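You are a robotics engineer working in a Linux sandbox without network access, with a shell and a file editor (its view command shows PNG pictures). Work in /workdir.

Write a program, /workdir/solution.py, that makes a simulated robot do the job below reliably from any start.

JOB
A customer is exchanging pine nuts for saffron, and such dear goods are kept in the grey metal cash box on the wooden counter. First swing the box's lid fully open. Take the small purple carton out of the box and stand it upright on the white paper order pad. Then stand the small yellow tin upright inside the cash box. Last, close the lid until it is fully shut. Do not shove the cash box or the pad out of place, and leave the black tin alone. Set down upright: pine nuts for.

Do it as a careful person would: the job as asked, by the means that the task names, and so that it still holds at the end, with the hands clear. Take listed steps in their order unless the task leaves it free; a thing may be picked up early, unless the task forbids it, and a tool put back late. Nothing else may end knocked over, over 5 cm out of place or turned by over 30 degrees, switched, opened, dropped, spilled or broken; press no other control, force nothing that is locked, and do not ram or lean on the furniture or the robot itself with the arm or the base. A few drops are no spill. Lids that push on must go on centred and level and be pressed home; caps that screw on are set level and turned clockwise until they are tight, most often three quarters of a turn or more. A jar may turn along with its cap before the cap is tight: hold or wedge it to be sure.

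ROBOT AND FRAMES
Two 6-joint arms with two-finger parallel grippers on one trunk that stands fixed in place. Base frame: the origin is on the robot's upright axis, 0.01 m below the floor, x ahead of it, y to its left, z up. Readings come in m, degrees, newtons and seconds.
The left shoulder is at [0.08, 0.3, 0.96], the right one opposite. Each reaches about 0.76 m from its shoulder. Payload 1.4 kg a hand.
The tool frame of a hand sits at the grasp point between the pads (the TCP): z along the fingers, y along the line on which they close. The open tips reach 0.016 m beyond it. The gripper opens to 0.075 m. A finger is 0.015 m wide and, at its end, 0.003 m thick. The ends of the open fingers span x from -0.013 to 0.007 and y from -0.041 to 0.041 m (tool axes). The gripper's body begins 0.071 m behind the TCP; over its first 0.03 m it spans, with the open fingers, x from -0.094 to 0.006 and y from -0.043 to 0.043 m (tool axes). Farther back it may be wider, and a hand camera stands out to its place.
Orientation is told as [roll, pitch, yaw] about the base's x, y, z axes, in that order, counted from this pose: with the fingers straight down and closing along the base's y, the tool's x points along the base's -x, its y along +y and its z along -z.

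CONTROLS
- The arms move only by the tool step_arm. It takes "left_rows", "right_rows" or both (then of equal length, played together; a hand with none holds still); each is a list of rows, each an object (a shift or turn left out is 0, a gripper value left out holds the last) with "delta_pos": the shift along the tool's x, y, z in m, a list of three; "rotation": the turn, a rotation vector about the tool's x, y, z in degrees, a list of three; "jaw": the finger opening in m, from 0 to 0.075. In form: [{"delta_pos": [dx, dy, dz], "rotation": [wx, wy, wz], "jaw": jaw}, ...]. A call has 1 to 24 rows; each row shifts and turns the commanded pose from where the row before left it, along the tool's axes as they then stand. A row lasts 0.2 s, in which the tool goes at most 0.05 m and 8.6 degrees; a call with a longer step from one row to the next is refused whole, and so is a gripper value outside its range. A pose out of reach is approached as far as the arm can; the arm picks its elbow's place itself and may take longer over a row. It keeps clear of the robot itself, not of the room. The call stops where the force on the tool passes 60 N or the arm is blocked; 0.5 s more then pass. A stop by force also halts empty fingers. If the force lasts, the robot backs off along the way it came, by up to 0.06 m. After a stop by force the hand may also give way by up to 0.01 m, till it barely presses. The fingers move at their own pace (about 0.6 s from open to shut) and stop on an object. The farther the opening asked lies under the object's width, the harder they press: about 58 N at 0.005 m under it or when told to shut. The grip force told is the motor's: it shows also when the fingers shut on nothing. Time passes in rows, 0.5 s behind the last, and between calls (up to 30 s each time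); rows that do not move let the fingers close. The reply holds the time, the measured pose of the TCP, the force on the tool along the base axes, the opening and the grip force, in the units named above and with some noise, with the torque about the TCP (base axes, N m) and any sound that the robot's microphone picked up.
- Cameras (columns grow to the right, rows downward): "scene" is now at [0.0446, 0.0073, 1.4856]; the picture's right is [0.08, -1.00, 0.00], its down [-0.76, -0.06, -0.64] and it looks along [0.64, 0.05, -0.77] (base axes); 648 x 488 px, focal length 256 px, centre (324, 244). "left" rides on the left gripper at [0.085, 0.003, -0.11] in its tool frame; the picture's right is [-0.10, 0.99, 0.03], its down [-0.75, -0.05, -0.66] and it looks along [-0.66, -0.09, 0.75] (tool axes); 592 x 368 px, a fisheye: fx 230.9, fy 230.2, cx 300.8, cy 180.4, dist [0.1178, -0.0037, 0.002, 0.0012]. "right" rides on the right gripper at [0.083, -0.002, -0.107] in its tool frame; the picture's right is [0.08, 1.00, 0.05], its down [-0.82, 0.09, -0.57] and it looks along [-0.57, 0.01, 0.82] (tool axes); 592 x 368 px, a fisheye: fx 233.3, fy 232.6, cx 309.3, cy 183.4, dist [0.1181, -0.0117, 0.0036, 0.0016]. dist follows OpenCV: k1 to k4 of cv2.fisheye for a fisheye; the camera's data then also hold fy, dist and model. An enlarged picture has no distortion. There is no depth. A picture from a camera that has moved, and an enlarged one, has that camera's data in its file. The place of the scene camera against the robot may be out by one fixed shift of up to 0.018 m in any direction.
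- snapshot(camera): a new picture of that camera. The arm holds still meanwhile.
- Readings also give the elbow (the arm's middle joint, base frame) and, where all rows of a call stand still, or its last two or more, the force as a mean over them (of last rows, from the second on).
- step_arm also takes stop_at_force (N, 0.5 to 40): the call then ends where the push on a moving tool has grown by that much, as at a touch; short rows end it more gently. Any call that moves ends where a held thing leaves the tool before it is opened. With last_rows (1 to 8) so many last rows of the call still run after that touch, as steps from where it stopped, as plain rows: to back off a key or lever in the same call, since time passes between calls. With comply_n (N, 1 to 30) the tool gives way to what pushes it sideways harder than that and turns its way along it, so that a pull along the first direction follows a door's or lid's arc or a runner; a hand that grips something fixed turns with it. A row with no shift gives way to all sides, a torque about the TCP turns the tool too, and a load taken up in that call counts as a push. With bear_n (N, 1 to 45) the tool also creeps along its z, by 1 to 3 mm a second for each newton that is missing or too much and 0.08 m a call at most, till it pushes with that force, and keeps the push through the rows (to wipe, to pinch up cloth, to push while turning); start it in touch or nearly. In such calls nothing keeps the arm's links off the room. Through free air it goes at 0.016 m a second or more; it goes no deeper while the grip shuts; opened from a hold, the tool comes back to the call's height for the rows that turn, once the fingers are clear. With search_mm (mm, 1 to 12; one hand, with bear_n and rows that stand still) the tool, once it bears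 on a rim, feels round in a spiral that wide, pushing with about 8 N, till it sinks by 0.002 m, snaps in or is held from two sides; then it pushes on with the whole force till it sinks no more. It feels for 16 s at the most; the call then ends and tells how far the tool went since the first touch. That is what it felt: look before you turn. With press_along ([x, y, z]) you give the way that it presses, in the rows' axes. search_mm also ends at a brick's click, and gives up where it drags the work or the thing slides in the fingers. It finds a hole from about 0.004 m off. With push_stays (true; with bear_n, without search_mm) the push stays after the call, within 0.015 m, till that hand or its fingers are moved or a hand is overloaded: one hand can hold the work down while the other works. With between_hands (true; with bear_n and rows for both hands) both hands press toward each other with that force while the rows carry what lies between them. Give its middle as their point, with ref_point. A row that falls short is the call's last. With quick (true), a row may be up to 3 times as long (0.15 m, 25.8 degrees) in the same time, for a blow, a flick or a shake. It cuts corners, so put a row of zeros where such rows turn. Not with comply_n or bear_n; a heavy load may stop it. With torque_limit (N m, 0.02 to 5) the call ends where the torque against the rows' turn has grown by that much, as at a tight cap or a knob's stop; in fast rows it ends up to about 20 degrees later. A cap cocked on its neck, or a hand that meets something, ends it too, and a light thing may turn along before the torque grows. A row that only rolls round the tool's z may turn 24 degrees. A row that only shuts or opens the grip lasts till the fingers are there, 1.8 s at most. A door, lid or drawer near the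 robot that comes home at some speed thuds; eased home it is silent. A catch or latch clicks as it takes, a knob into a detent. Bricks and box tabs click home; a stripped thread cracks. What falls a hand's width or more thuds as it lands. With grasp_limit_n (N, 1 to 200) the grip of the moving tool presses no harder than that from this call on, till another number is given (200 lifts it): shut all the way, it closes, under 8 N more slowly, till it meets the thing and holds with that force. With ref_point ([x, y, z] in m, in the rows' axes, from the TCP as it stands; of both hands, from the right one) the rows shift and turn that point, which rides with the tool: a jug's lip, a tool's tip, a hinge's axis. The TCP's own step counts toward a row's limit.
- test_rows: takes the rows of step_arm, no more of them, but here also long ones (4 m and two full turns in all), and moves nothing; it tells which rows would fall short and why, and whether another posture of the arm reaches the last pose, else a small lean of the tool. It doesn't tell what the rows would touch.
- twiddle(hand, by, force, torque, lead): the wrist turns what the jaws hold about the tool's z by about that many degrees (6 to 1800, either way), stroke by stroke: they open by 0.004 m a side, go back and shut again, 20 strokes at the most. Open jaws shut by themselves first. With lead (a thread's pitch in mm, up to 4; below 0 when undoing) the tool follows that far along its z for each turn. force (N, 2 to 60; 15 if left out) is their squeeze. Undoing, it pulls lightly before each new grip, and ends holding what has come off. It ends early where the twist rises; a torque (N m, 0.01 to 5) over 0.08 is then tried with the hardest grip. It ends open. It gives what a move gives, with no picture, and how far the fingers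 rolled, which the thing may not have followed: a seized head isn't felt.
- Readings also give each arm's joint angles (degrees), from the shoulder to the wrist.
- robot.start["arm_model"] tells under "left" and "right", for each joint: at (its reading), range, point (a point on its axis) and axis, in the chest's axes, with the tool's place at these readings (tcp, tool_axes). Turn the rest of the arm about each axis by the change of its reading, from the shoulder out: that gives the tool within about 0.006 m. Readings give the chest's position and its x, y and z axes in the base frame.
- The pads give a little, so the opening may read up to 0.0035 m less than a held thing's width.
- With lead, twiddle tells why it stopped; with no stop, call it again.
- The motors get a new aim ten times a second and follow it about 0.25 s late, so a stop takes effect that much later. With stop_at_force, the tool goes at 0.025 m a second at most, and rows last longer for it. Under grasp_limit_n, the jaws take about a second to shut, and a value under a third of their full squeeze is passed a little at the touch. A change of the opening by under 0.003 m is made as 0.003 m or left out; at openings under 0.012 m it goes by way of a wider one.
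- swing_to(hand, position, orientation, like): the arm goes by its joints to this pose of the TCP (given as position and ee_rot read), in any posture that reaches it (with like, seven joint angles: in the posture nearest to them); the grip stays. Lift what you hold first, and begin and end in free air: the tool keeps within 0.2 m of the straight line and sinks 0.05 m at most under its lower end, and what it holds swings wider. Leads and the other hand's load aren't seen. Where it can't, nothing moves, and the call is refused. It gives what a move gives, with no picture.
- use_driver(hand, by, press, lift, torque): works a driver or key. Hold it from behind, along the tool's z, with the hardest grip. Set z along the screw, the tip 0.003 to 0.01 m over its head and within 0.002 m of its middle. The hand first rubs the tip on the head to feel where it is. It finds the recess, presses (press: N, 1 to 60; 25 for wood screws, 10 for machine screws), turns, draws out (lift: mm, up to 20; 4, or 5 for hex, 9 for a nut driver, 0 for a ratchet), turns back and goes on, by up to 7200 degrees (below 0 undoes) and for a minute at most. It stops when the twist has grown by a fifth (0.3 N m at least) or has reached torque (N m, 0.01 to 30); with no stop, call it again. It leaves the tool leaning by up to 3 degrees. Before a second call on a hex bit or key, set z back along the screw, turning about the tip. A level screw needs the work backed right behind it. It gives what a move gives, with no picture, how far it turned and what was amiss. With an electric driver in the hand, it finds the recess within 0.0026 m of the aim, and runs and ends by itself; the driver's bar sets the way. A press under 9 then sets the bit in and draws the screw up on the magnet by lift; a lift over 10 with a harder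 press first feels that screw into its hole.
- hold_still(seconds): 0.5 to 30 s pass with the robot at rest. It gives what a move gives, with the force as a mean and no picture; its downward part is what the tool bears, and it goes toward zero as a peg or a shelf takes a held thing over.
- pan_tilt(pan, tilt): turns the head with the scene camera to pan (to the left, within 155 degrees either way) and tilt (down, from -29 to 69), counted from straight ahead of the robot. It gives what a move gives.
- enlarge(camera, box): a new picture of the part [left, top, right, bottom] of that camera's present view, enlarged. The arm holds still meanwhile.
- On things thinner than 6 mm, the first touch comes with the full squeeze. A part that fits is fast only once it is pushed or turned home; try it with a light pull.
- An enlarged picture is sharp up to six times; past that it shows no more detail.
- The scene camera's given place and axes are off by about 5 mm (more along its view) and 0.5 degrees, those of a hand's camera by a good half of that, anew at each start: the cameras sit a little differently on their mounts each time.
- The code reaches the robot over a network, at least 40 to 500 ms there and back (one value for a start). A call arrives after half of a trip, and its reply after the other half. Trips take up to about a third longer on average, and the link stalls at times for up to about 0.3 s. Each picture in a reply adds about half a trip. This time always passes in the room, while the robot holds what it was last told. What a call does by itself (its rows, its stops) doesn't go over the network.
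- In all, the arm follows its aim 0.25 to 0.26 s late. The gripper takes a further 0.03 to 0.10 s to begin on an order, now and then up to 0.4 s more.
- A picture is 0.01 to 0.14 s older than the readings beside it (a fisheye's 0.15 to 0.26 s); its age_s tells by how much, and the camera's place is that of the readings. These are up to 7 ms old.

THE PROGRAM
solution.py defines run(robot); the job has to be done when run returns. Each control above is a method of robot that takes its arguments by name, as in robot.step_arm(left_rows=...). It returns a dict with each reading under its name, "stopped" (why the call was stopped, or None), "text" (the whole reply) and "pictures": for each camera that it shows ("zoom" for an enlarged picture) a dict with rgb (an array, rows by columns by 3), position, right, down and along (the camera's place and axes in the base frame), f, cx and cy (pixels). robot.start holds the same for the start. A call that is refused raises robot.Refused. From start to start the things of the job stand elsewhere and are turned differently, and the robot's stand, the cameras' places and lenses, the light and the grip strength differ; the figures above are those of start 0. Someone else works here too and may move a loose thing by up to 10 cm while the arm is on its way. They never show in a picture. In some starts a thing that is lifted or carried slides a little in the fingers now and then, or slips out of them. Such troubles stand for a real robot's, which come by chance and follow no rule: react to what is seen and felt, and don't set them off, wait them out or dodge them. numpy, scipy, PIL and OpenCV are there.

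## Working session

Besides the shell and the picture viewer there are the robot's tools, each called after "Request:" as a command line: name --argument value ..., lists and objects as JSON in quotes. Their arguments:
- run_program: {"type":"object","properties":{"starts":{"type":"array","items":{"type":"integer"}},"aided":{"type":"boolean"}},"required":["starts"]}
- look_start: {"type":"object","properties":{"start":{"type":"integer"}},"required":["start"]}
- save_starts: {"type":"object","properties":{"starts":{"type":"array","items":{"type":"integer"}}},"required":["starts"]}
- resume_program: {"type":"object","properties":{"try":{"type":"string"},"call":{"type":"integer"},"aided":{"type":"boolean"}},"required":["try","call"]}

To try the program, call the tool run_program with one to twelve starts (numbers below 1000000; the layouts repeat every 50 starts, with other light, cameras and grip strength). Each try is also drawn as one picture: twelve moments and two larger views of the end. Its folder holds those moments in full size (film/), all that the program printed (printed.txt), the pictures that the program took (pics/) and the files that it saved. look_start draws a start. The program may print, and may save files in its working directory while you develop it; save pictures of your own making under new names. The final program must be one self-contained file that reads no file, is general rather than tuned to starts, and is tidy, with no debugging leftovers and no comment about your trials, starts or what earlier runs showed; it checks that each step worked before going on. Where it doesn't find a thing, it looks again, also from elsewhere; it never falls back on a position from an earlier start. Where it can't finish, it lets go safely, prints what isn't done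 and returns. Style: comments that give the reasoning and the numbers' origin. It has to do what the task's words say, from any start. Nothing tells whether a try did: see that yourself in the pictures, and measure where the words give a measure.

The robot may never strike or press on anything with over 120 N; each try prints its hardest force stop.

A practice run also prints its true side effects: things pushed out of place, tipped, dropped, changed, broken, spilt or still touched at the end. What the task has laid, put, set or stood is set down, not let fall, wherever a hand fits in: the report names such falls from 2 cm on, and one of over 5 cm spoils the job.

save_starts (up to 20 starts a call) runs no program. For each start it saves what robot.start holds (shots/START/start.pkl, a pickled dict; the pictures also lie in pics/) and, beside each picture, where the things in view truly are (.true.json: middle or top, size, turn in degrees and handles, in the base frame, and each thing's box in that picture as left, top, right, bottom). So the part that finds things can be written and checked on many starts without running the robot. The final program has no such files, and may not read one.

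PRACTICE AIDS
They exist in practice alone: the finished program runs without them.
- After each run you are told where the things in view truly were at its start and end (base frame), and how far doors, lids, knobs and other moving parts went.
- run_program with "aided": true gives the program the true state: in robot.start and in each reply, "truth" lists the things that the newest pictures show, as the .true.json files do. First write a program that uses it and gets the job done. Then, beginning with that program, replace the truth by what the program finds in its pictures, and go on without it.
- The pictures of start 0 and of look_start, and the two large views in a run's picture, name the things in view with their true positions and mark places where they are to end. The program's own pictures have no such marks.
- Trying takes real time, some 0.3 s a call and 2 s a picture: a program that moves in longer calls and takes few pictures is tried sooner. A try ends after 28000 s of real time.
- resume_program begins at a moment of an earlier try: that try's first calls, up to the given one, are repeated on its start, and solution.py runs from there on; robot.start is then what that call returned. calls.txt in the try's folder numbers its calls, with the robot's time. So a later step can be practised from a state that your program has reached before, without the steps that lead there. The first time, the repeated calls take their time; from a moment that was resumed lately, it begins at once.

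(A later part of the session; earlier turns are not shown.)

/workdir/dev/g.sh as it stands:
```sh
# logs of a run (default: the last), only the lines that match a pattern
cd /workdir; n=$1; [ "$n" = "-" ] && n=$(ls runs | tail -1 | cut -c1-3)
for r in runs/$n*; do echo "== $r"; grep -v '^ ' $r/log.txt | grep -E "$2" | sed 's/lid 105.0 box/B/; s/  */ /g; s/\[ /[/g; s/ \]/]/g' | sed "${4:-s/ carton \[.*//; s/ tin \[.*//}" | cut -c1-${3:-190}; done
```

Request:
run_program --starts '[256,206,124,116,137,59,64,56]' --aided true

```text
start 256: the program ran to its end; ended at 495 s after 323 calls; force stops 0; side effects: none; picture: runs/114_start256/film.png
truly, at the start (base frame, m): cash box lid middle [0.505, 0.047, 0.983], turned to -0.0 degrees (shut 0.0, open 105.0); saffron carton middle [0.489, 0.04, 0.942], turned 111.0 degrees; order pad middle [0.561, -0.221, 0.912], turned 72.0 degrees; pine nut tin middle [0.398, -0.216, 0.937], turned 122.0 degrees; pepper tin middle [0.39, -0.327, 0.937], turned 130.0 degrees; cash box middle [0.507, 0.047, 0.934], turned -69.0 degrees; cash register drawer release key middle [0.611, -0.417, 1.077], slid to -0.0 (shut 0.0, open 0.004); cash register total key middle [0.617, -0.521, 1.077], slid to -0.0 (shut 0.0, open 0.004); cash register void key middle [0.608, -0.365, 1.077], slid to -0.0 (shut 0.0, open 0.004); cash register drawer middle [0.625, -0.515, 0.943], slid to 0.0 (shut 0.0, open 0.24); cash register chestnuts key middle [0.664, -0.466, 1.077], slid to -0.0 (shut 0.0, open 0.004); cash register juice key middle [0.661, -0.414, 1.077], slid to -0.0 (shut 0.0, open 0.004); cash register parsley key middle [0.667, -0.518, 1.077], slid to -0.0 (shut 0.0, open 0.004); cash register bag key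 middle [0.658, -0.362, 1.077], slid to -0.0 (shut 0.0, open 0.004)
truly, at the end (base frame, m): cash box lid middle [0.507, 0.047, 0.983], turned to -0.0 degrees (shut 0.0, open 105.0); saffron carton middle [0.569, -0.229, 0.946], turned 57.0 degrees; order pad middle [0.566, -0.222, 0.912], turned 72.0 degrees; pepper tin middle [0.39, -0.327, 0.937], turned 130.0 degrees; cash register drawer release key middle [0.611, -0.417, 1.077], slid to -0.0 (shut 0.0, open 0.004); cash register void key middle [0.608, -0.365, 1.077], slid to -0.0 (shut 0.0, open 0.004); cash register total key middle [0.617, -0.521, 1.077], slid to -0.0 (shut 0.0, open 0.004); cash register juice key middle [0.661, -0.414, 1.077], slid to -0.0 (shut 0.0, open 0.004); cash register bag key middle [0.658, -0.362, 1.077], slid to -0.0 (shut 0.0, open 0.004); cash register chestnuts key middle [0.664, -0.466, 1.077], slid to -0.0 (shut 0.0, open 0.004); cash register drawer middle [0.625, -0.515, 0.943], slid to 0.0 (shut 0.0, open 0.24); cash register parsley key middle [0.667, -0.518, 1.077], slid to -0.0 (shut 0.0, open 0.004); cash register wine key middle [0.711, -0.412, 1.077], slid to -0.0 (shut 0.0, open 0.004); cash register granita key middle [0.708, -0.36, 1.077], slid to -0.0 (shut 0.0, open 0.004); cash register oil key middle [0.714, -0.463, 1.077], slid to -0.0 (shut 0.0, open 0.004); cash register delivery key middle [0.717, -0.515, 1.077], slid to -0.0 (shut 0.0, open 0.004)
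truly, parts that move: cash box lid turns from 0 (shut) to 105 (open) degrees: -0 at the start, -0 to 105 on the way, -0 at the end; cash register drawer release key slides from 0 (shut) to 4 (open) mm: -0 at the start, -0 to -0 on the way, -0 at the end; cash register total key slides from 0 (shut) to 4 (open) mm: -0 at the start, -0 to -0 on the way, -0 at the end; cash register void key slides from 0 (shut) to 4 (open) mm: -0 at the start, -0 to -0 on the way, -0 at the end; cash register drawer slides from 0 (shut) to 240 (open) mm: 0 at the start, 0 to 0 on the way, 0 at the end; cash register chestnuts key slides from 0 (shut) to 4 (open) mm: -0 at the start, -0 to -0 on the way, -0 at the end; cash register juice key slides from 0 (shut) to 4 (open) mm: -0 at the start, -0 to -0 on the way, -0 at the end; cash register parsley key slides from 0 (shut) to 4 (open) mm: -0 at the start, -0 to -0 on the way, -0 at the end
Done.

start 206: the program ran to its end; ended at 458 s after 320 calls; force stops 0; side effects: none; picture: runs/114_start206/film.png
truly, at the start (base frame, m): cash box lid middle [0.505, 0.047, 0.983], turned to -0.0 degrees (shut 0.0, open 105.0); saffron carton middle [0.489, 0.04, 0.942], turned 111.0 degrees; order pad middle [0.561, -0.221, 0.912], turned 72.0 degrees; pine nut tin middle [0.398, -0.216, 0.937], turned 122.0 degrees; pepper tin middle [0.39, -0.327, 0.937], turned 130.0 degrees; cash box middle [0.507, 0.047, 0.934], turned -69.0 degrees; cash register drawer release key middle [0.611, -0.417, 1.077], slid to -0.0 (shut 0.0, open 0.004); cash register void key middle [0.608, -0.365, 1.077], slid to -0.0 (shut 0.0, open 0.004); cash register total key middle [0.617, -0.521, 1.077], slid to -0.0 (shut 0.0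, open 0.004); cash register drawer middle [0.625, -0.515, 0.943], slid to 0.0 (shut 0.0, open 0.24); cash register juice key middle [0.661, -0.414, 1.077], slid to -0.0 (shut 0.0, open 0.004); cash register chestnuts key middle [0.664, -0.466, 1.077], slid to -0.0 (shut 0.0, open 0.004); cash register bag key middle [0.658, -0.362, 1.077], slid to -0.0 (shut 0.0, open 0.004); cash register parsley key middle [0.667, -0.518, 1.077], slid to -0.0 (shut 0.0, open 0.004)
truly, at the end (base frame, m): cash box lid middle [0.511, 0.044, 0.983], turned to -0.0 degrees (shut 0.0, open 105.0); saffron carton middle [0.567, -0.225, 0.946], turned 56.0 degrees; order pad middle [0.563, -0.222, 0.912], turned 72.0 degrees; pepper tin middle [0.39, -0.327, 0.937], turned 130.0 degrees; cash register drawer release key middle [0.611, -0.417, 1.077], slid to -0.0 (shut 0.0, open 0.004); cash register void key middle [0.608, -0.365, 1.077], slid to -0.0 (shut 0.0, open 0.004); cash register total key middle [0.617, -0.521, 1.077], slid to -0.0 (shut 0.0, open 0.004); cash register juice key middle [0.661, -0.414, 1.077], slid to -0.0 (shut 0.0, open 0.004); cash register bag key middle [0.658, -0.362, 1.077], slid to -0.0 (shut 0.0, open 0.004); cash register chestnuts key middle [0.664, -0.466, 1.077], slid to -0.0 (shut 0.0, open 0.004); cash register drawer middle [0.625, -0.515, 0.943], slid to 0.0 (shut 0.0, open 0.24); cash register parsley key middle [0.667, -0.518, 1.077], slid to -0.0 (shut 0.0, open 0.004); cash register wine key middle [0.711, -0.412, 1.077], slid to -0.0 (shut 0.0, open 0.004); cash register granita key middle [0.708, -0.36, 1.077], slid to -0.0 (shut 0.0, open 0.004); cash register oil key middle [0.714, -0.463, 1.077], slid to -0.0 (shut 0.0, open 0.004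); cash register delivery key middle [0.717, -0.515, 1.077], slid to -0.0 (shut 0.0, open 0.004)
truly, parts that move: cash box lid turns from 0 (shut) to 105 (open) degrees: -0 at the start, -0 to 105 on the way, -0 at the end; cash register drawer release key slides from 0 (shut) to 4 (open) mm: -0 at the start, -0 to -0 on the way, -0 at the end; cash register void key slides from 0 (shut) to 4 (open) mm: -0 at the start, -0 to -0 on the way, -0 at the end; cash register total key slides from 0 (shut) to 4 (open) mm: -0 at the start, -0 to -0 on the way, -0 at the end; cash register drawer slides from 0 (shut) to 240 (open) mm: 0 at the start, 0 to 0 on the way, 0 at the end; cash register juice key slides from 0 (shut) to 4 (open) mm: -0 at the start, -0 to -0 on the way, -0 at the end; cash register chestnuts key slides from 0 (shut) to 4 (open) mm: -0 at the start, -0 to -0 on the way, -0 at the end; cash register bag key slides from 0 (shut) to 4 (open) mm: -0 at the start, -0 to -0 on the way, -0 at the end
Done.

start 124: the program ran to its end; ended at 464 s after 324 calls; force stops 0; side effects: none; picture: runs/114_start124/film.png
truly, at the start (base frame, m): cash box lid middle [0.534, 0.072, 0.972], turned to -0.0 degrees (shut 0.0, open 105.0); saffron carton middle [0.518, 0.072, 0.936], turned 88.0 degrees; order pad middle [0.601, -0.264, 0.905], turned -19.0 degrees; pine nut tin middle [0.498, -0.098, 0.931], turned 112.0 degrees; pepper tin middle [0.394, -0.291, 0.931], turned 144.0 degrees; cash box middle [0.536, 0.072, 0.926], turned -92.0 degrees; cash register drawer middle [0.63, -0.538, 0.935], slid to 0.0 (shut 0.0, open 0.24); cash register void key middle [0.623, -0.388, 1.07], slid to -0.0 (shut 0.0, open 0.004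); cash register drawer release key middle [0.622, -0.44, 1.07], slid to -0.0 (shut 0.0, open 0.004); cash register total key middle [0.622, -0.544, 1.07], slid to -0.0 (shut 0.0, open 0.004); cash register bag key middle [0.673, -0.388, 1.07], slid to -0.0 (shut 0.0, open 0.004); cash register juice key middle [0.672, -0.44, 1.07], slid to -0.0 (shut 0.0, open 0.004); cash register chestnuts key middle [0.672, -0.492, 1.07], slid to -0.0 (shut 0.0, open 0.004)
truly, at the end (base frame, m): cash box lid middle [0.527, 0.062, 0.972], turned to -0.0 degrees (shut 0.0, open 105.0); saffron carton middle [0.608, -0.27, 0.94], turned 62.0 degrees; order pad middle [0.604, -0.265, 0.905], turned -18.0 degrees; pine nut tin middle [0.535, 0.063, 0.934], turned 38.0 degrees; pepper tin middle [0.394, -0.291, 0.931], turned 144.0 degrees; cash register drawer release key middle [0.622, -0.44, 1.07], slid to -0.0 (shut 0.0, open 0.004); cash register void key middle [0.623, -0.388, 1.07], slid to -0.0 (shut 0.0, open 0.004); cash register total key middle [0.622, -0.544, 1.07], slid to -0.0 (shut 0.0, open 0.004); cash register juice key middle [0.672, -0.44, 1.07], slid to -0.0 (shut 0.0, open 0.004); cash register bag key middle [0.673, -0.388, 1.07], slid to -0.0 (shut 0.0, open 0.004); cash register chestnuts key middle [0.672, -0.492, 1.07], slid to -0.0 (shut 0.0, open 0.004); cash register parsley key middle [0.672, -0.544, 1.07], slid to -0.0 (shut 0.0, open 0.004); cash register drawer middle [0.63, -0.538, 0.935], slid to 0.0 (shut 0.0, open 0.24)
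truly, parts that move: cash box lid turns from 0 (shut) to 105 (open) degrees: -0 at the start, -0 to 105 on the way, -0 at the end; cash register drawer slides from 0 (shut) to 240 (open) mm: 0 at the start, 0 to 0 on the way, 0 at the end; cash register void key slides from 0 (shut) to 4 (open) mm: -0 at the start, -0 to -0 on the way, -0 at the end; cash register drawer release key slides from 0 (shut) to 4 (open) mm: -0 at the start, -0 to -0 on the way, -0 at the end; cash register total key slides from 0 (shut) to 4 (open) mm: -0 at the start, -0 to -0 on the way, -0 at the end; cash register bag key slides from 0 (shut) to 4 (open) mm: -0 at the start, -0 to -0 on the way, -0 at the end; cash register juice key slides from 0 (shut) to 4 (open) mm: -0 at the start, -0 to -0 on the way, -0 at the end; cash register chestnuts key slides from 0 (shut) to 4 (open) mm: -0 at the start, -0 to -0 on the way, -0 at the end
Done.

start 116: the program ran to its end; ended at 492 s after 381 calls; force stops 0; side effects: none; picture: runs/114_start116/film.png
truly, at the start (base frame, m): cash box lid middle [0.548, -0.015, 0.98], turned to -0.0 degrees (shut 0.0, open 105.0); saffron carton middle [0.53, -0.013, 0.938], turned 83.0 degrees; order pad middle [0.636, -0.28, 0.909], turned -109.0 degrees; pine nut tin middle [0.487, -0.195, 0.933], turned -74.0 degrees; pepper tin middle [0.411, -0.385, 0.933], turned 100.0 degrees; cash box middle [0.55, -0.016, 0.931], turned -97.0 degrees; cash register void key middle [0.658, -0.41, 1.073], slid to -0.0 (shut 0.0, open 0.004); cash register drawer release key middle [0.655, -0.462, 1.073], slid to -0.0 (shut 0.0, open 0.004); cash register drawer middle [0.658, -0.56, 0.939], slid to 0.0 (shut 0.0, open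 0.24)
truly, at the end (base frame, m): cash box lid middle [0.557, -0.012, 0.98], turned to -0.0 degrees (shut 0.0, open 105.0); saffron carton middle [0.64, -0.285, 0.942], turned 91.0 degrees; order pad middle [0.636, -0.28, 0.909], turned -109.0 degrees; pine nut tin middle [0.549, -0.002, 0.937], turned -115.0 degrees; pepper tin middle [0.411, -0.385, 0.933], turned 100.0 degrees; cash register drawer release key middle [0.655, -0.462, 1.073], slid to -0.0 (shut 0.0, open 0.004); cash register void key middle [0.658, -0.41, 1.073], slid to -0.0 (shut 0.0, open 0.004); cash register total key middle [0.649, -0.566, 1.073], slid to -0.0 (shut 0.0, open 0.004); cash register juice key middle [0.705, -0.465, 1.073], slid to -0.0 (shut 0.0, open 0.004); cash register chestnuts key middle [0.702, -0.517, 1.073], slid to -0.0 (shut 0.0, open 0.004); cash register bag key middle [0.708, -0.413, 1.073], slid to -0.0 (shut 0.0, open 0.004); cash register drawer middle [0.658, -0.56, 0.939], slid to 0.0 (shut 0.0, open 0.24)
truly, parts that move: cash box lid turns from 0 (shut) to 105 (open) degrees: -0 at the start, -0 to 105 on the way, -0 at the end; cash register void key slides from 0 (shut) to 4 (open) mm: -0 at the start, -0 to -0 on the way, -0 at the end; cash register drawer release key slides from 0 (shut) to 4 (open) mm: -0 at the start, -0 to -0 on the way, -0 at the end; cash register drawer slides from 0 (shut) to 240 (open) mm: 0 at the start, 0 to 0 on the way, 0 at the end; cash register bag key slides from 0 (shut) to 4 (open) mm: -0 at the start, -0 to -0 on the way, -0 at the end; cash register total key slides from 0 (shut) to 4 (open) mm: -0 at the start, -0 to -0 on the way, -0 at the end; cash register juice key slides from 0 (shut) to 4 (open) mm: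 -0 at the start, -0 to -0 on the way, -0 at the end; cash register chestnuts key slides from 0 (shut) to 4 (open) mm: -0 at the start, -0 to -0 on the way, -0 at the end
Done.

start 137: the program ran to its end; ended at 449 s after 324 calls; force stops 0; side effects: none; picture: runs/114_start137/film.png
truly, at the start (base frame, m): cash box lid middle [0.492, 0.058, 0.976], turned to -0.0 degrees (shut 0.0, open 105.0); saffron carton middle [0.475, 0.056, 0.937], turned 99.0 degrees; order pad middle [0.502, -0.255, 0.907], turned 163.0 degrees; pine nut tin middle [0.482, -0.158, 0.932], turned -129.0 degrees; pepper tin middle [0.365, -0.341, 0.932], turned 38.0 degrees; cash box middle [0.494, 0.058, 0.928], turned -81.0 degrees; cash register drawer release key middle [0.605, -0.48, 1.071], slid to -0.0 (shut 0.0, open 0.004); cash register void key middle [0.603, -0.428, 1.071], slid to -0.0 (shut 0.0, open 0.004); cash register total key middle [0.608, -0.584, 1.071], slid to -0.0 (shut 0.0, open 0.004); cash register drawer middle [0.616, -0.577, 0.937], slid to 0.0 (shut 0.0, open 0.24); cash register juice key middle [0.655, -0.478, 1.071], slid to -0.0 (shut 0.0, open 0.004); cash register bag key middle [0.653, -0.426, 1.071], slid to -0.0 (shut 0.0, open 0.004); cash register chestnuts key middle [0.656, -0.53, 1.071], slid to -0.0 (shut 0.0, open 0.004); cash register parsley key middle [0.658, -0.582, 1.071], slid to -0.0 (shut 0.0, open 0.004)
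truly, at the end (base frame, m): cash box lid middle [0.491, 0.05, 0.976], turned to -0.0 degrees (shut 0.0, open 105.0); saffron carton middle [0.51, -0.264, 0.942], turned 90.0 degrees; order pad middle [0.502, -0.255, 0.907], turned 163.0 degrees; pine nut tin middle [0.497, 0.065, 0.936], turned -113.0 degrees; pepper tin middle [0.365, -0.341, 0.932], turned 38.0 degrees; cash register void key middle [0.603, -0.428, 1.071], slid to -0.0 (shut 0.0, open 0.004); cash register drawer release key middle [0.605, -0.48, 1.071], slid to -0.0 (shut 0.0, open 0.004); cash register total key middle [0.608, -0.584, 1.071], slid to -0.0 (shut 0.0, open 0.004); cash register bag key middle [0.653, -0.426, 1.071], slid to -0.0 (shut 0.0, open 0.004); cash register juice key middle [0.655, -0.478, 1.071], slid to -0.0 (shut 0.0, open 0.004); cash register chestnuts key middle [0.656, -0.53, 1.071], slid to -0.0 (shut 0.0, open 0.004); cash register parsley key middle [0.658, -0.582, 1.071], slid to -0.0 (shut 0.0, open 0.004); cash register drawer middle [0.616, -0.577, 0.937], slid to 0.0 (shut 0.0, open 0.24); cash register granita key middle [0.703, -0.425, 1.071], slid to -0.0 (shut 0.0, open 0.004); cash register wine key middle [0.705, -0.477, 1.071], slid to -0.0 (shut 0.0, open 0.004); cash register oil key middle [0.706, -0.528, 1.071], slid to -0.0 (shut 0.0, open 0.004)
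truly, parts that move: cash box lid turns from 0 (shut) to 105 (open) degrees: -0 at the start, -0 to 105 on the way, -0 at the end; cash register drawer release key slides from 0 (shut) to 4 (open) mm: -0 at the start, -0 to -0 on the way, -0 at the end; cash register void key slides from 0 (shut) to 4 (open) mm: -0 at the start, -0 to -0 on the way, -0 at the end; cash register total key slides from 0 (shut) to 4 (open) mm: -0 at the start, -0 to -0 on the way, -0 at the end; cash register drawer slides from 0 (shut) to 240 (open) mm: 0 at the start, 0 to 0 on the way, 0 at the end; cash register juice key slides from 0 (shut) to 4 (open) mm: -0 at the start, -0 to -0 on the way, -0 at the end; cash register bag key slides from 0 (shut) to 4 (open) mm: -0 at the start, -0 to -0 on the way, -0 at the end; cash register chestnuts key slides from 0 (shut) to 4 (open) mm: -0 at the start, -0 to -0 on the way, -0 at the end
Done.

start 59: the program ran to its end; ended at 417 s after 314 calls; force stops 0; side effects: none; picture: runs/114_start59/film.png
truly, at the start (base frame, m): cash box lid middle [0.569, -0.012, 0.987], turned to -0.0 degrees (shut 0.0, open 105.0); saffron carton middle [0.55, -0.008, 0.94], turned 78.0 degrees; order pad middle [0.604, -0.312, 0.91], turned -43.0 degrees; pine nut tin middle [0.379, -0.145, 0.936], turned -16.0 degrees; pepper tin middle [0.388, -0.39, 0.936], turned 93.0 degrees; cash box middle [0.571, -0.012, 0.934], turned -102.0 degrees; cash register void key middle [0.611, -0.491, 1.074], slid to -0.0 (shut 0.0, open 0.004)
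truly, at the end (base frame, m): cash box lid middle [0.571, -0.013, 0.987], turned to -0.0 degrees (shut 0.0, open 105.0); saffron carton middle [0.615, -0.311, 0.944], turned 89.0 degrees; order pad middle [0.606, -0.313, 0.91], turned -43.0 degrees; pine nut tin middle [0.567, -0.014, 0.94], turned 13.0 degrees; cash box top [0.573, -0.014, 0.91], turned -102.0 degrees; pepper tin middle [0.388, -0.39, 0.936], turned 93.0 degrees; cash register void key middle [0.611, -0.491, 1.074], slid to -0.0 (shut 0.0, open 0.004); cash register drawer release key middle [0.605, -0.543, 1.074], slid to -0.0 (shut 0.0, open 0.004); cash register total key middle [0.594, -0.646, 1.074], slid to -0.0 (shut 0.0, open 0.004); cash register bag key middle [0.661, -0.497, 1.074], slid to -0.0 (shut 0.0, open 0.004); cash register juice key middle [0.655, -0.548, 1.074], slid to -0.0 (shut 0.0, open 0.004); cash register chestnuts key middle [0.65, -0.6, 1.074], slid to -0.0 (shut 0.0, open 0.004); cash register drawer middle [0.603, -0.641, 0.94], slid to 0.0 (shut 0.0, open 0.24); cash register parsley key middle [0.644, -0.652, 1.074], slid to -0.0 (shut 0.0, open 0.004); cash register granita key middle [0.71, -0.502, 1.074], slid to -0.0 (shut 0.0, open 0.004); cash register wine key middle [0.705, -0.554, 1.074], slid to -0.0 (shut 0.0, open 0.004)
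truly, parts that move: cash box lid turns from 0 (shut) to 105 (open) degrees: -0 at the start, -0 to 105 on the way, -0 at the end; cash register void key slides from 0 (shut) to 4 (open) mm: -0 at the start, -0 to -0 on the way, -0 at the end; cash register drawer release key slides from 0 (shut) to 4 (open) mm: -0 at the start, -0 to -0 on the way, -0 at the end; cash register total key slides from 0 (shut) to 4 (open) mm: -0 at the start, -0 to -0 on the way, -0 at the end; cash register bag key slides from 0 (shut) to 4 (open) mm: -0 at the start, -0 to -0 on the way, -0 at the end; cash register juice key slides from 0 (shut) to 4 (open) mm: -0 at the start, -0 to -0 on the way, -0 at the end; cash register chestnuts key slides from 0 (shut) to 4 (open) mm: -0 at the start, -0 to -0 on the way, -0 at the end; cash register drawer slides from 0 (shut) to 240 (open) mm: 0 at the start, 0 to 0 on the way, 0 at the end
Done.

start 64: the program ran to its end; ended at 394 s after 310 calls; force stops 0; side effects: none; picture: runs/114_start64/film.png
truly, at the start (base frame, m): cash box lid middle [0.555, -0.036, 0.979], turned to -0.0 degrees (shut 0.0, open 105.0); saffron carton middle [0.536, -0.038, 0.931], turned 95.0 degrees; order pad middle [0.632, -0.275, 0.902], turned 98.0 degrees; pine nut tin middle [0.487, -0.267, 0.928], turned -156.0 degrees; pepper tin middle [0.393, -0.384, 0.928], turned 119.0 degrees; cash box middle [0.558, -0.036, 0.926], turned -85.0 degrees; cash register void key middle [0.616, -0.449, 1.066], slid to -0.0 (shut 0.0, open 0.004); cash register drawer release key middle [0.613, -0.501, 1.066], slid to -0.0 (shut 0.0, open 0.004)
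truly, at the end (base frame, m): cash box lid middle [0.557, -0.041, 0.979], turned to -0.0 degrees (shut 0.0, open 105.0); saffron carton middle [0.616, -0.274, 0.935], turned 106.0 degrees; order pad middle [0.632, -0.275, 0.902], turned 98.0 degrees; pine nut tin middle [0.561, -0.037, 0.933], turned -127.0 degrees; pepper tin middle [0.393, -0.384, 0.928], turned 119.0 degrees; cash register void key middle [0.616, -0.449, 1.066], slid to -0.0 (shut 0.0, open 0.004); cash register drawer release key middle [0.613, -0.501, 1.066], slid to -0.0 (shut 0.0, open 0.004); cash register total key middle [0.607, -0.605, 1.066], slid to -0.0 (shut 0.0, open 0.004); cash register bag key middle [0.666, -0.452, 1.066], slid to -0.0 (shut 0.0, open 0.004); cash register juice key middle [0.663, -0.504, 1.066], slid to -0.0 (shut 0.0, open 0.004); cash register chestnuts key middle [0.66, -0.556, 1.066], slid to -0.0 (shut 0.0, open 0.004); cash register drawer middle [0.616, -0.599, 0.932], slid to 0.0 (shut 0.0, open 0.24); cash register parsley key middle [0.657, -0.608, 1.066], slid to -0.0 (shut 0.0, open 0.004); cash register granita key middle [0.716, -0.455, 1.066], slid to -0.0 (shut 0.0, open 0.004); cash register wine key middle [0.713, -0.507, 1.066], slid to -0.0 (shut 0.0, open 0.004)
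truly, parts that move: cash box lid turns from 0 (shut) to 105 (open) degrees: -0 at the start, -0 to 105 on the way, -0 at the end; cash register void key slides from 0 (shut) to 4 (open) mm: -0 at the start, -0 to -0 on the way, -0 at the end; cash register drawer release key slides from 0 (shut) to 4 (open) mm: -0 at the start, -0 to -0 on the way, -0 at the end; cash register bag key slides from 0 (shut) to 4 (open) mm: -0 at the start, -0 to -0 on the way, -0 at the end; cash register total key slides from 0 (shut) to 4 (open) mm: -0 at the start, -0 to -0 on the way, -0 at the end; cash register juice key slides from 0 (shut) to 4 (open) mm: -0 at the start, -0 to -0 on the way, -0 at the end; cash register chestnuts key slides from 0 (shut) to 4 (open) mm: -0 at the start, -0 to -0 on the way, -0 at the end; cash register drawer slides from 0 (shut) to 240 (open) mm: 0 at the start, 0 to 0 on the way, 0 at the end
Done.

start 56: the program ran to its end; ended at 470 s after 318 calls; force stops 0; side effects: none; picture: runs/114_start56/film.png
truly, at the start (base frame, m): cash box lid middle [0.505, 0.047, 0.983], turned to -0.0 degrees (shut 0.0, open 105.0); saffron carton middle [0.489, 0.04, 0.942], turned 111.0 degrees; order pad middle [0.561, -0.221, 0.912], turned 72.0 degrees; pine nut tin middle [0.398, -0.216, 0.937], turned 122.0 degrees; pepper tin middle [0.39, -0.327, 0.937], turned 130.0 degrees; cash box middle [0.507, 0.047, 0.934], turned -69.0 degrees; cash register drawer release key middle [0.611, -0.417, 1.077], slid to -0.0 (shut 0.0, open 0.004); cash register total key middle [0.617, -0.521, 1.077], slid to -0.0 (shut 0.0, open 0.004); cash register void key middle [0.608, -0.365, 1.077], slid to -0.0 (shut 0.0, open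 0.004); cash register drawer middle [0.625, -0.515, 0.943], slid to 0.0 (shut 0.0, open 0.24); cash register chestnuts key middle [0.664, -0.466, 1.077], slid to -0.0 (shut 0.0, open 0.004); cash register juice key middle [0.661, -0.414, 1.077], slid to -0.0 (shut 0.0, open 0.004); cash register parsley key middle [0.667, -0.518, 1.077], slid to -0.0 (shut 0.0, open 0.004); cash register bag key middle [0.658, -0.362, 1.077], slid to -0.0 (shut 0.0, open 0.004)
truly, at the end (base frame, m): cash box lid middle [0.511, 0.043, 0.983], turned to -0.0 degrees (shut 0.0, open 105.0); saffron carton middle [0.575, -0.222, 0.946], turned 56.0 degrees; order pad middle [0.561, -0.221, 0.912], turned 72.0 degrees; pepper tin middle [0.39, -0.327, 0.937], turned 130.0 degrees; cash register drawer release key middle [0.611, -0.417, 1.077], slid to -0.0 (shut 0.0, open 0.004); cash register void key middle [0.608, -0.365, 1.077], slid to -0.0 (shut 0.0, open 0.004); cash register total key middle [0.617, -0.521, 1.077], slid to -0.0 (shut 0.0, open 0.004); cash register juice key middle [0.661, -0.414, 1.077], slid to -0.0 (shut 0.0, open 0.004); cash register bag key middle [0.658, -0.362, 1.077], slid to -0.0 (shut 0.0, open 0.004); cash register chestnuts key middle [0.664, -0.466, 1.077], slid to -0.0 (shut 0.0, open 0.004); cash register drawer middle [0.625, -0.515, 0.943], slid to 0.0 (shut 0.0, open 0.24); cash register parsley key middle [0.667, -0.518, 1.077], slid to -0.0 (shut 0.0, open 0.004); cash register wine key middle [0.711, -0.412, 1.077], slid to -0.0 (shut 0.0, open 0.004); cash register granita key middle [0.708, -0.36, 1.077], slid to -0.0 (shut 0.0, open 0.004); cash register oil key middle [0.714, -0.463, 1.077], slid to -0.0 (shut 0.0, open 0.004);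 cash register delivery key middle [0.717, -0.515, 1.077], slid to -0.0 (shut 0.0, open 0.004)
truly, parts that move: cash box lid turns from 0 (shut) to 105 (open) degrees: -0 at the start, -0 to 105 on the way, -0 at the end; cash register drawer release key slides from 0 (shut) to 4 (open) mm: -0 at the start, -0 to -0 on the way, -0 at the end; cash register total key slides from 0 (shut) to 4 (open) mm: -0 at the start, -0 to -0 on the way, -0 at the end; cash register void key slides from 0 (shut) to 4 (open) mm: -0 at the start, -0 to -0 on the way, -0 at the end; cash register drawer slides from 0 (shut) to 240 (open) mm: 0 at the start, 0 to 0 on the way, 0 at the end; cash register chestnuts key slides from 0 (shut) to 4 (open) mm: -0 at the start, -0 to -0 on the way, -0 at the end; cash register juice key slides from 0 (shut) to 4 (open) mm: -0 at the start, -0 to -0 on the way, -0 at the end; cash register parsley key slides from 0 (shut) to 4 (open) mm: -0 at the start, -0 to -0 on the way, -0 at the end
Done.
```

```bash
cd /workdir && sh dev/g.sh - 'seat 12|pull (2[48]|3[26]|4.) [TF]|!! st|relaxed|lifter gone|hang' 130
```

```text
== runs/114_start116
#175 seat 12 [15.9 12.6 -9.6] || lid -0.0 box 1,3 y-1 t0
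#183 relaxed [21.2 -2.7 14.9] [4.7 -3.5 31.] 0.0078 || lid 10.1 box 1,2 y-1 t0
#197 lifter gone [22.5 -2.5 17.3] || lid 10.5 box 1,2 y-1 t0
#245 hang 10 [-12.5 -0.3 -0.3] [60. 49.2 40. 67.5 48.3 48.3 91.7 43.3 43.3 70.] || B 10,2 y-4 t0
#248 hang 0 [5. -4.5 -0.4] [69.2 41.7 45.8 46.7 50. 54.2 47.5 45.8 50. 49.2] || B 10,2 y-4 t0
#321 hang 0 [15.6 1.8 -9.] [85. 82.5] || B 10,2 y-4 t0
== runs/114_start124
#130 seat 12 [-0.6 8. -2.9] || lid 0.0 box -4,-4 y0 t0
#138 pull 24 True [21.1 18.3 -7.5] [1.6 -1.2 30.8] 0.007 || lid 11.1 box -5,-10 y-3 t0
#140 relaxed [16.5 -2.4 10.] [4.6 -3.9 35.8] 0.007 || lid 12.4 box -5,-10 y-4 t0
#150 lifter gone [24.8 -6.2 17.2] || lid 13.6 box -3,-12 y-4 t0
#198 hang 0 [1.605 0.294 -0.506] [94.2 71.7 45. 47.5 82.5 55.8 82.5 44.2 47.5 46.7] || B -4,-11 y-4 t0
#201 hang 0 [0.01 -0.197 -0.313] [91.7 72.5 46.7 45. 79.2 55.8 87.5 41.7 43.3 49.2] || B -4,-11 y-4 t0
#262 hang 0 [16.4 -0.4 -1.1] [85.8 78.3] || B -4,-11 y-4 t0
#265 hang 0 [15.8 -1.1 -1.4] [91.7 87.5] || B -4,-11 y-4 t0
== runs/114_start137
#126 seat 12 [-0.4 9.3 -1.] || lid 0.0 box -3,-3 y-1 t0
#134 pull 24 True [5.6 9.3 -1.4] [4.8 0.4 1.9] 0.0072 || lid 0.1 box 2,-5 y-3 t0
#136 pull 28 True [9.3 7.4 -0.5] [6.9 -0.4 23.2] 0.0076 || lid 8.0 box 3,-9 y-5 t0
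#138 relaxed [15.8 -4.5 11.1] [7.2 -3.5 33.] 0.0076 || lid 10.7 box 2,-12 y-5 t0
#149 lifter gone [23. -8.7 19.] || lid 11.5 box 3,-12 y-5 t0
#198 hang 0 [-0.749 0.27 1.601] [99.2 69.2 68.3 78.3 91.7 99.2 90. 73.3 65.8 65.8] || B 1,-11 y-5 t0
#201 hang 0 [-0.534 -0.556 0.092] [92.5 73.3 74.2 80. 84.2 91.7 89.2 85. 79.2 75.] || B 1,-11 y-5 t0
#262 hang 0 [13.2 -0.9 -4.9] [97.5 97.5] || B 1,-11 y-5 t0
#265 hang 0 [15. -0.6 -6.] [93.3 93.3] || B 1,-11 y-5 t0
== runs/114_start206
#128 seat 12 [3.3 12.1 -7.] || lid 0.0 box -3,-2 y0 t0
#136 pull 24 True [3.4 12.5 -7.4] [1.6 -1.3 2.8] 0.0077 || lid 0.1 box -3,-2 y0 t0
#138 pull 28 True [12.3 14.1 -5.] [2.6 2. 18.1] 0.0075 || lid 5.9 box 0,-2 y-1 t0
#140 relaxed [13.3 0.7 8.2] [3.2 0.4 32.8] 0.0073 || lid 10.3 box -1,-3 y-1 t0
#149 lifter gone [18.5 -2.7 13.8] || lid 11.1 box 0,-4 y-2 t0
#198 hang 0 [0.6 0.1 2.4] [100. 76.7 80.8 82.5 95.8 100. 90.8 80. 70. 67.5] || B 2,-4 y-2 t0
#201 hang 0 [-0.8 -0.5 2.2] [100. 77.5 79.2 81.7 87.5 100. 87.5 83.3 80. 79.2] || B 2,-4 y-2 t0
#259 hang 0 [2.6 0.1 2.] [86.7 87.5] || B 2,-4 y-2 t0
#262 hang 0 [4.1 0.1 1.] [87.5 86.7] || B 2,-4 y-2 t0
== runs/114_start256
#127 seat 12 [3.3 11.2 -7.1] || lid 0.0 box -1,0 y0 t0
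#135 pull 24 True [3.7 11.6 -7.5] [0.5 -0.1 2.5] 0.0073 || lid 0.1 box -1,0 y0 t0
#137 pull 28 True [4.1 11.9 -7.8] [0.5 -0.3 2.3] 0.0073 || lid 0.1 box -1,0 y0 t0
#139 pull 32 True [30.9 27.8 -16.6] [3.8 0.5 23.7] 0.0073 || lid 8.0 box 0,1 y0 t0
#141 relaxed [23.6 17.1 2.3] [4.8 0.6 41.9] 0.0073 || lid 13.6 box 0,0 y0 t0
#150 lifter gone [25.7 3.5 11.5] || lid 15.0 box 0,0 y0 t0
#200 hang 0 [0.2 -2.3 2.8] [100. 76.7 85. 85.8 95.8 100. 89.2 74.2 74.2 71.7] || B 0,0 y0 t0
#203 hang 0 [-0.6 -2.4 2.4] [85. 75.8 48.3 51.7 55. 58.3 55. 41.7 40. 65.8] || B 0,0 y0 t0
#264 hang 0 [4.4 -1.3 -2.8] [87.5 87.5] || B 0,0 y0 t0
#267 hang 0 [5.9 -2.2 -3.1] [98.3 95.] || B 0,0 y0 t0
== runs/114_start56
#125 seat 12 [4.1 12.3 -7.] || lid 0.0 box -3,-4 y0 t0
#133 pull 24 True [7.5 13.5 -7.4] [3.8 0.6 2.8] 0.0075 || lid 0.0 box 0,-3 y-1 t0
#135 pull 28 True [8.8 13.6 -7.1] [6.5 1.9 24.3] 0.0081 || lid 8.0 box 1,-3 y-1 t0
#137 relaxed [13.9 2.5 8.7] [5.3 0.1 31.4] 0.0076 || lid 9.7 box 0,-4 y-1 t0
#146 lifter gone [18. -1. 13.5] || lid 10.1 box 2,-5 y-2 t0
#195 hang 0 [-1.5 -0.4 2.1] [98.3 79.2 80. 82.5 95.8 98.3 89.2 81.7 70. 70.8] || B 6,-5 y-3 t0
#198 hang 0 [-1.903 -0.007 1.568] [97.5 74.2 75.8 80.8 87.5 97.5 87.5 85.8 81.7 77.5] || B 6,-5 y-3 t0
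#256 hang 0 [5. 0. -0.1] [95. 91.7] || B 6,-5 y-3 t0
#259 hang 0 [6. -0.5 -0.9] [93.3 92.5] || B 6,-5 y-3 t0
== runs/114_start59
#125 seat 12 [7.9 10.5 -9.9] || lid 0.0 box -1,-2 y1 t0
#133 pull 24 True [24. 17.3 -11.5] [1.7 -0.7 26.3] 0.0085 || lid 8.0 box 0,-3 y1 t0
#135 relaxed [17.1 -0.4 14.3] [6. -2.4 37.1] 0.0083 || lid 10.9 box 1,-2 y0 t0
#145 lifter gone [20.9 -4.4 17.9] || lid 11.1 box 1,-2 y0 t0
#190 hang 0 [-1.779 -0.032 -0.872] [96.7 73.3 50. 87.5 91.7 58.3 75.8 72.5 70. 67.5] || B 2,-2 y0 t0
#193 hang -10 [-1. -0.6 -6.4] [90. 71.7 75.8 90. 92.5 90. 77.5 70.8 67.5 69.2] || B 2,-2 y0 t0
#255 hang 0 [1.454 1.977 0.054] [87.5 86.7] || B 2,-2 y0 t0
#258 hang 0 [2.4 2.3 -0.2] [94.2 92.5] || B 2,-2 y0 t0
== runs/114_start64
#123 seat 12 [5.3 11.2 -9.4] || lid 0.0 box -3,-5 y0 t0
#131 pull 24 True [7.4 12.6 -10.] [2.4 0.5 2.6] 0.0084 || lid 0.0 box -1,-4 y0 t0
#133 pull 28 True [9. 14.1 -9.8] [3. 1.9 2.5] 0.0084 || lid 0.0 box 0,-4 y-1 t0
#135 pull 32 True [15.3 16.6 -8.2] [6.3 3.6 19.] 0.0084 || lid 5.4 box 3,-4 y-2 t0
#137 relaxed [16.3 -0.1 12.7] [6.4 0.2 34.] 0.0084 || lid 9.6 box 0,-5 y-2 t0
#146 lifter gone [19.7 -1.6 16.4] || lid 9.7 box 0,-6 y-2 t0
#194 hang 0 [1.8 -1.712 -0.827] [100. 75.8 79.2 84.2 89.2 100. 84.2 77.5 70.8 67.5] || B 5,-7 y-3 t0
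#197 hang 0 [1.3 -2.1 -1.1] [100. 80.8 82.5 85. 90. 100. 90. 80.8 73.3 74.2] || B 5,-7 y-3 t0
#250 hang 0 [3.7 -1. -4.2] [82.5 79.2] || B 5,-7 y-3 t0
#253 hang 0 [4.1 -1.3 -4.5] [79.2 77.5] || B 5,-7 y-3 t0
```

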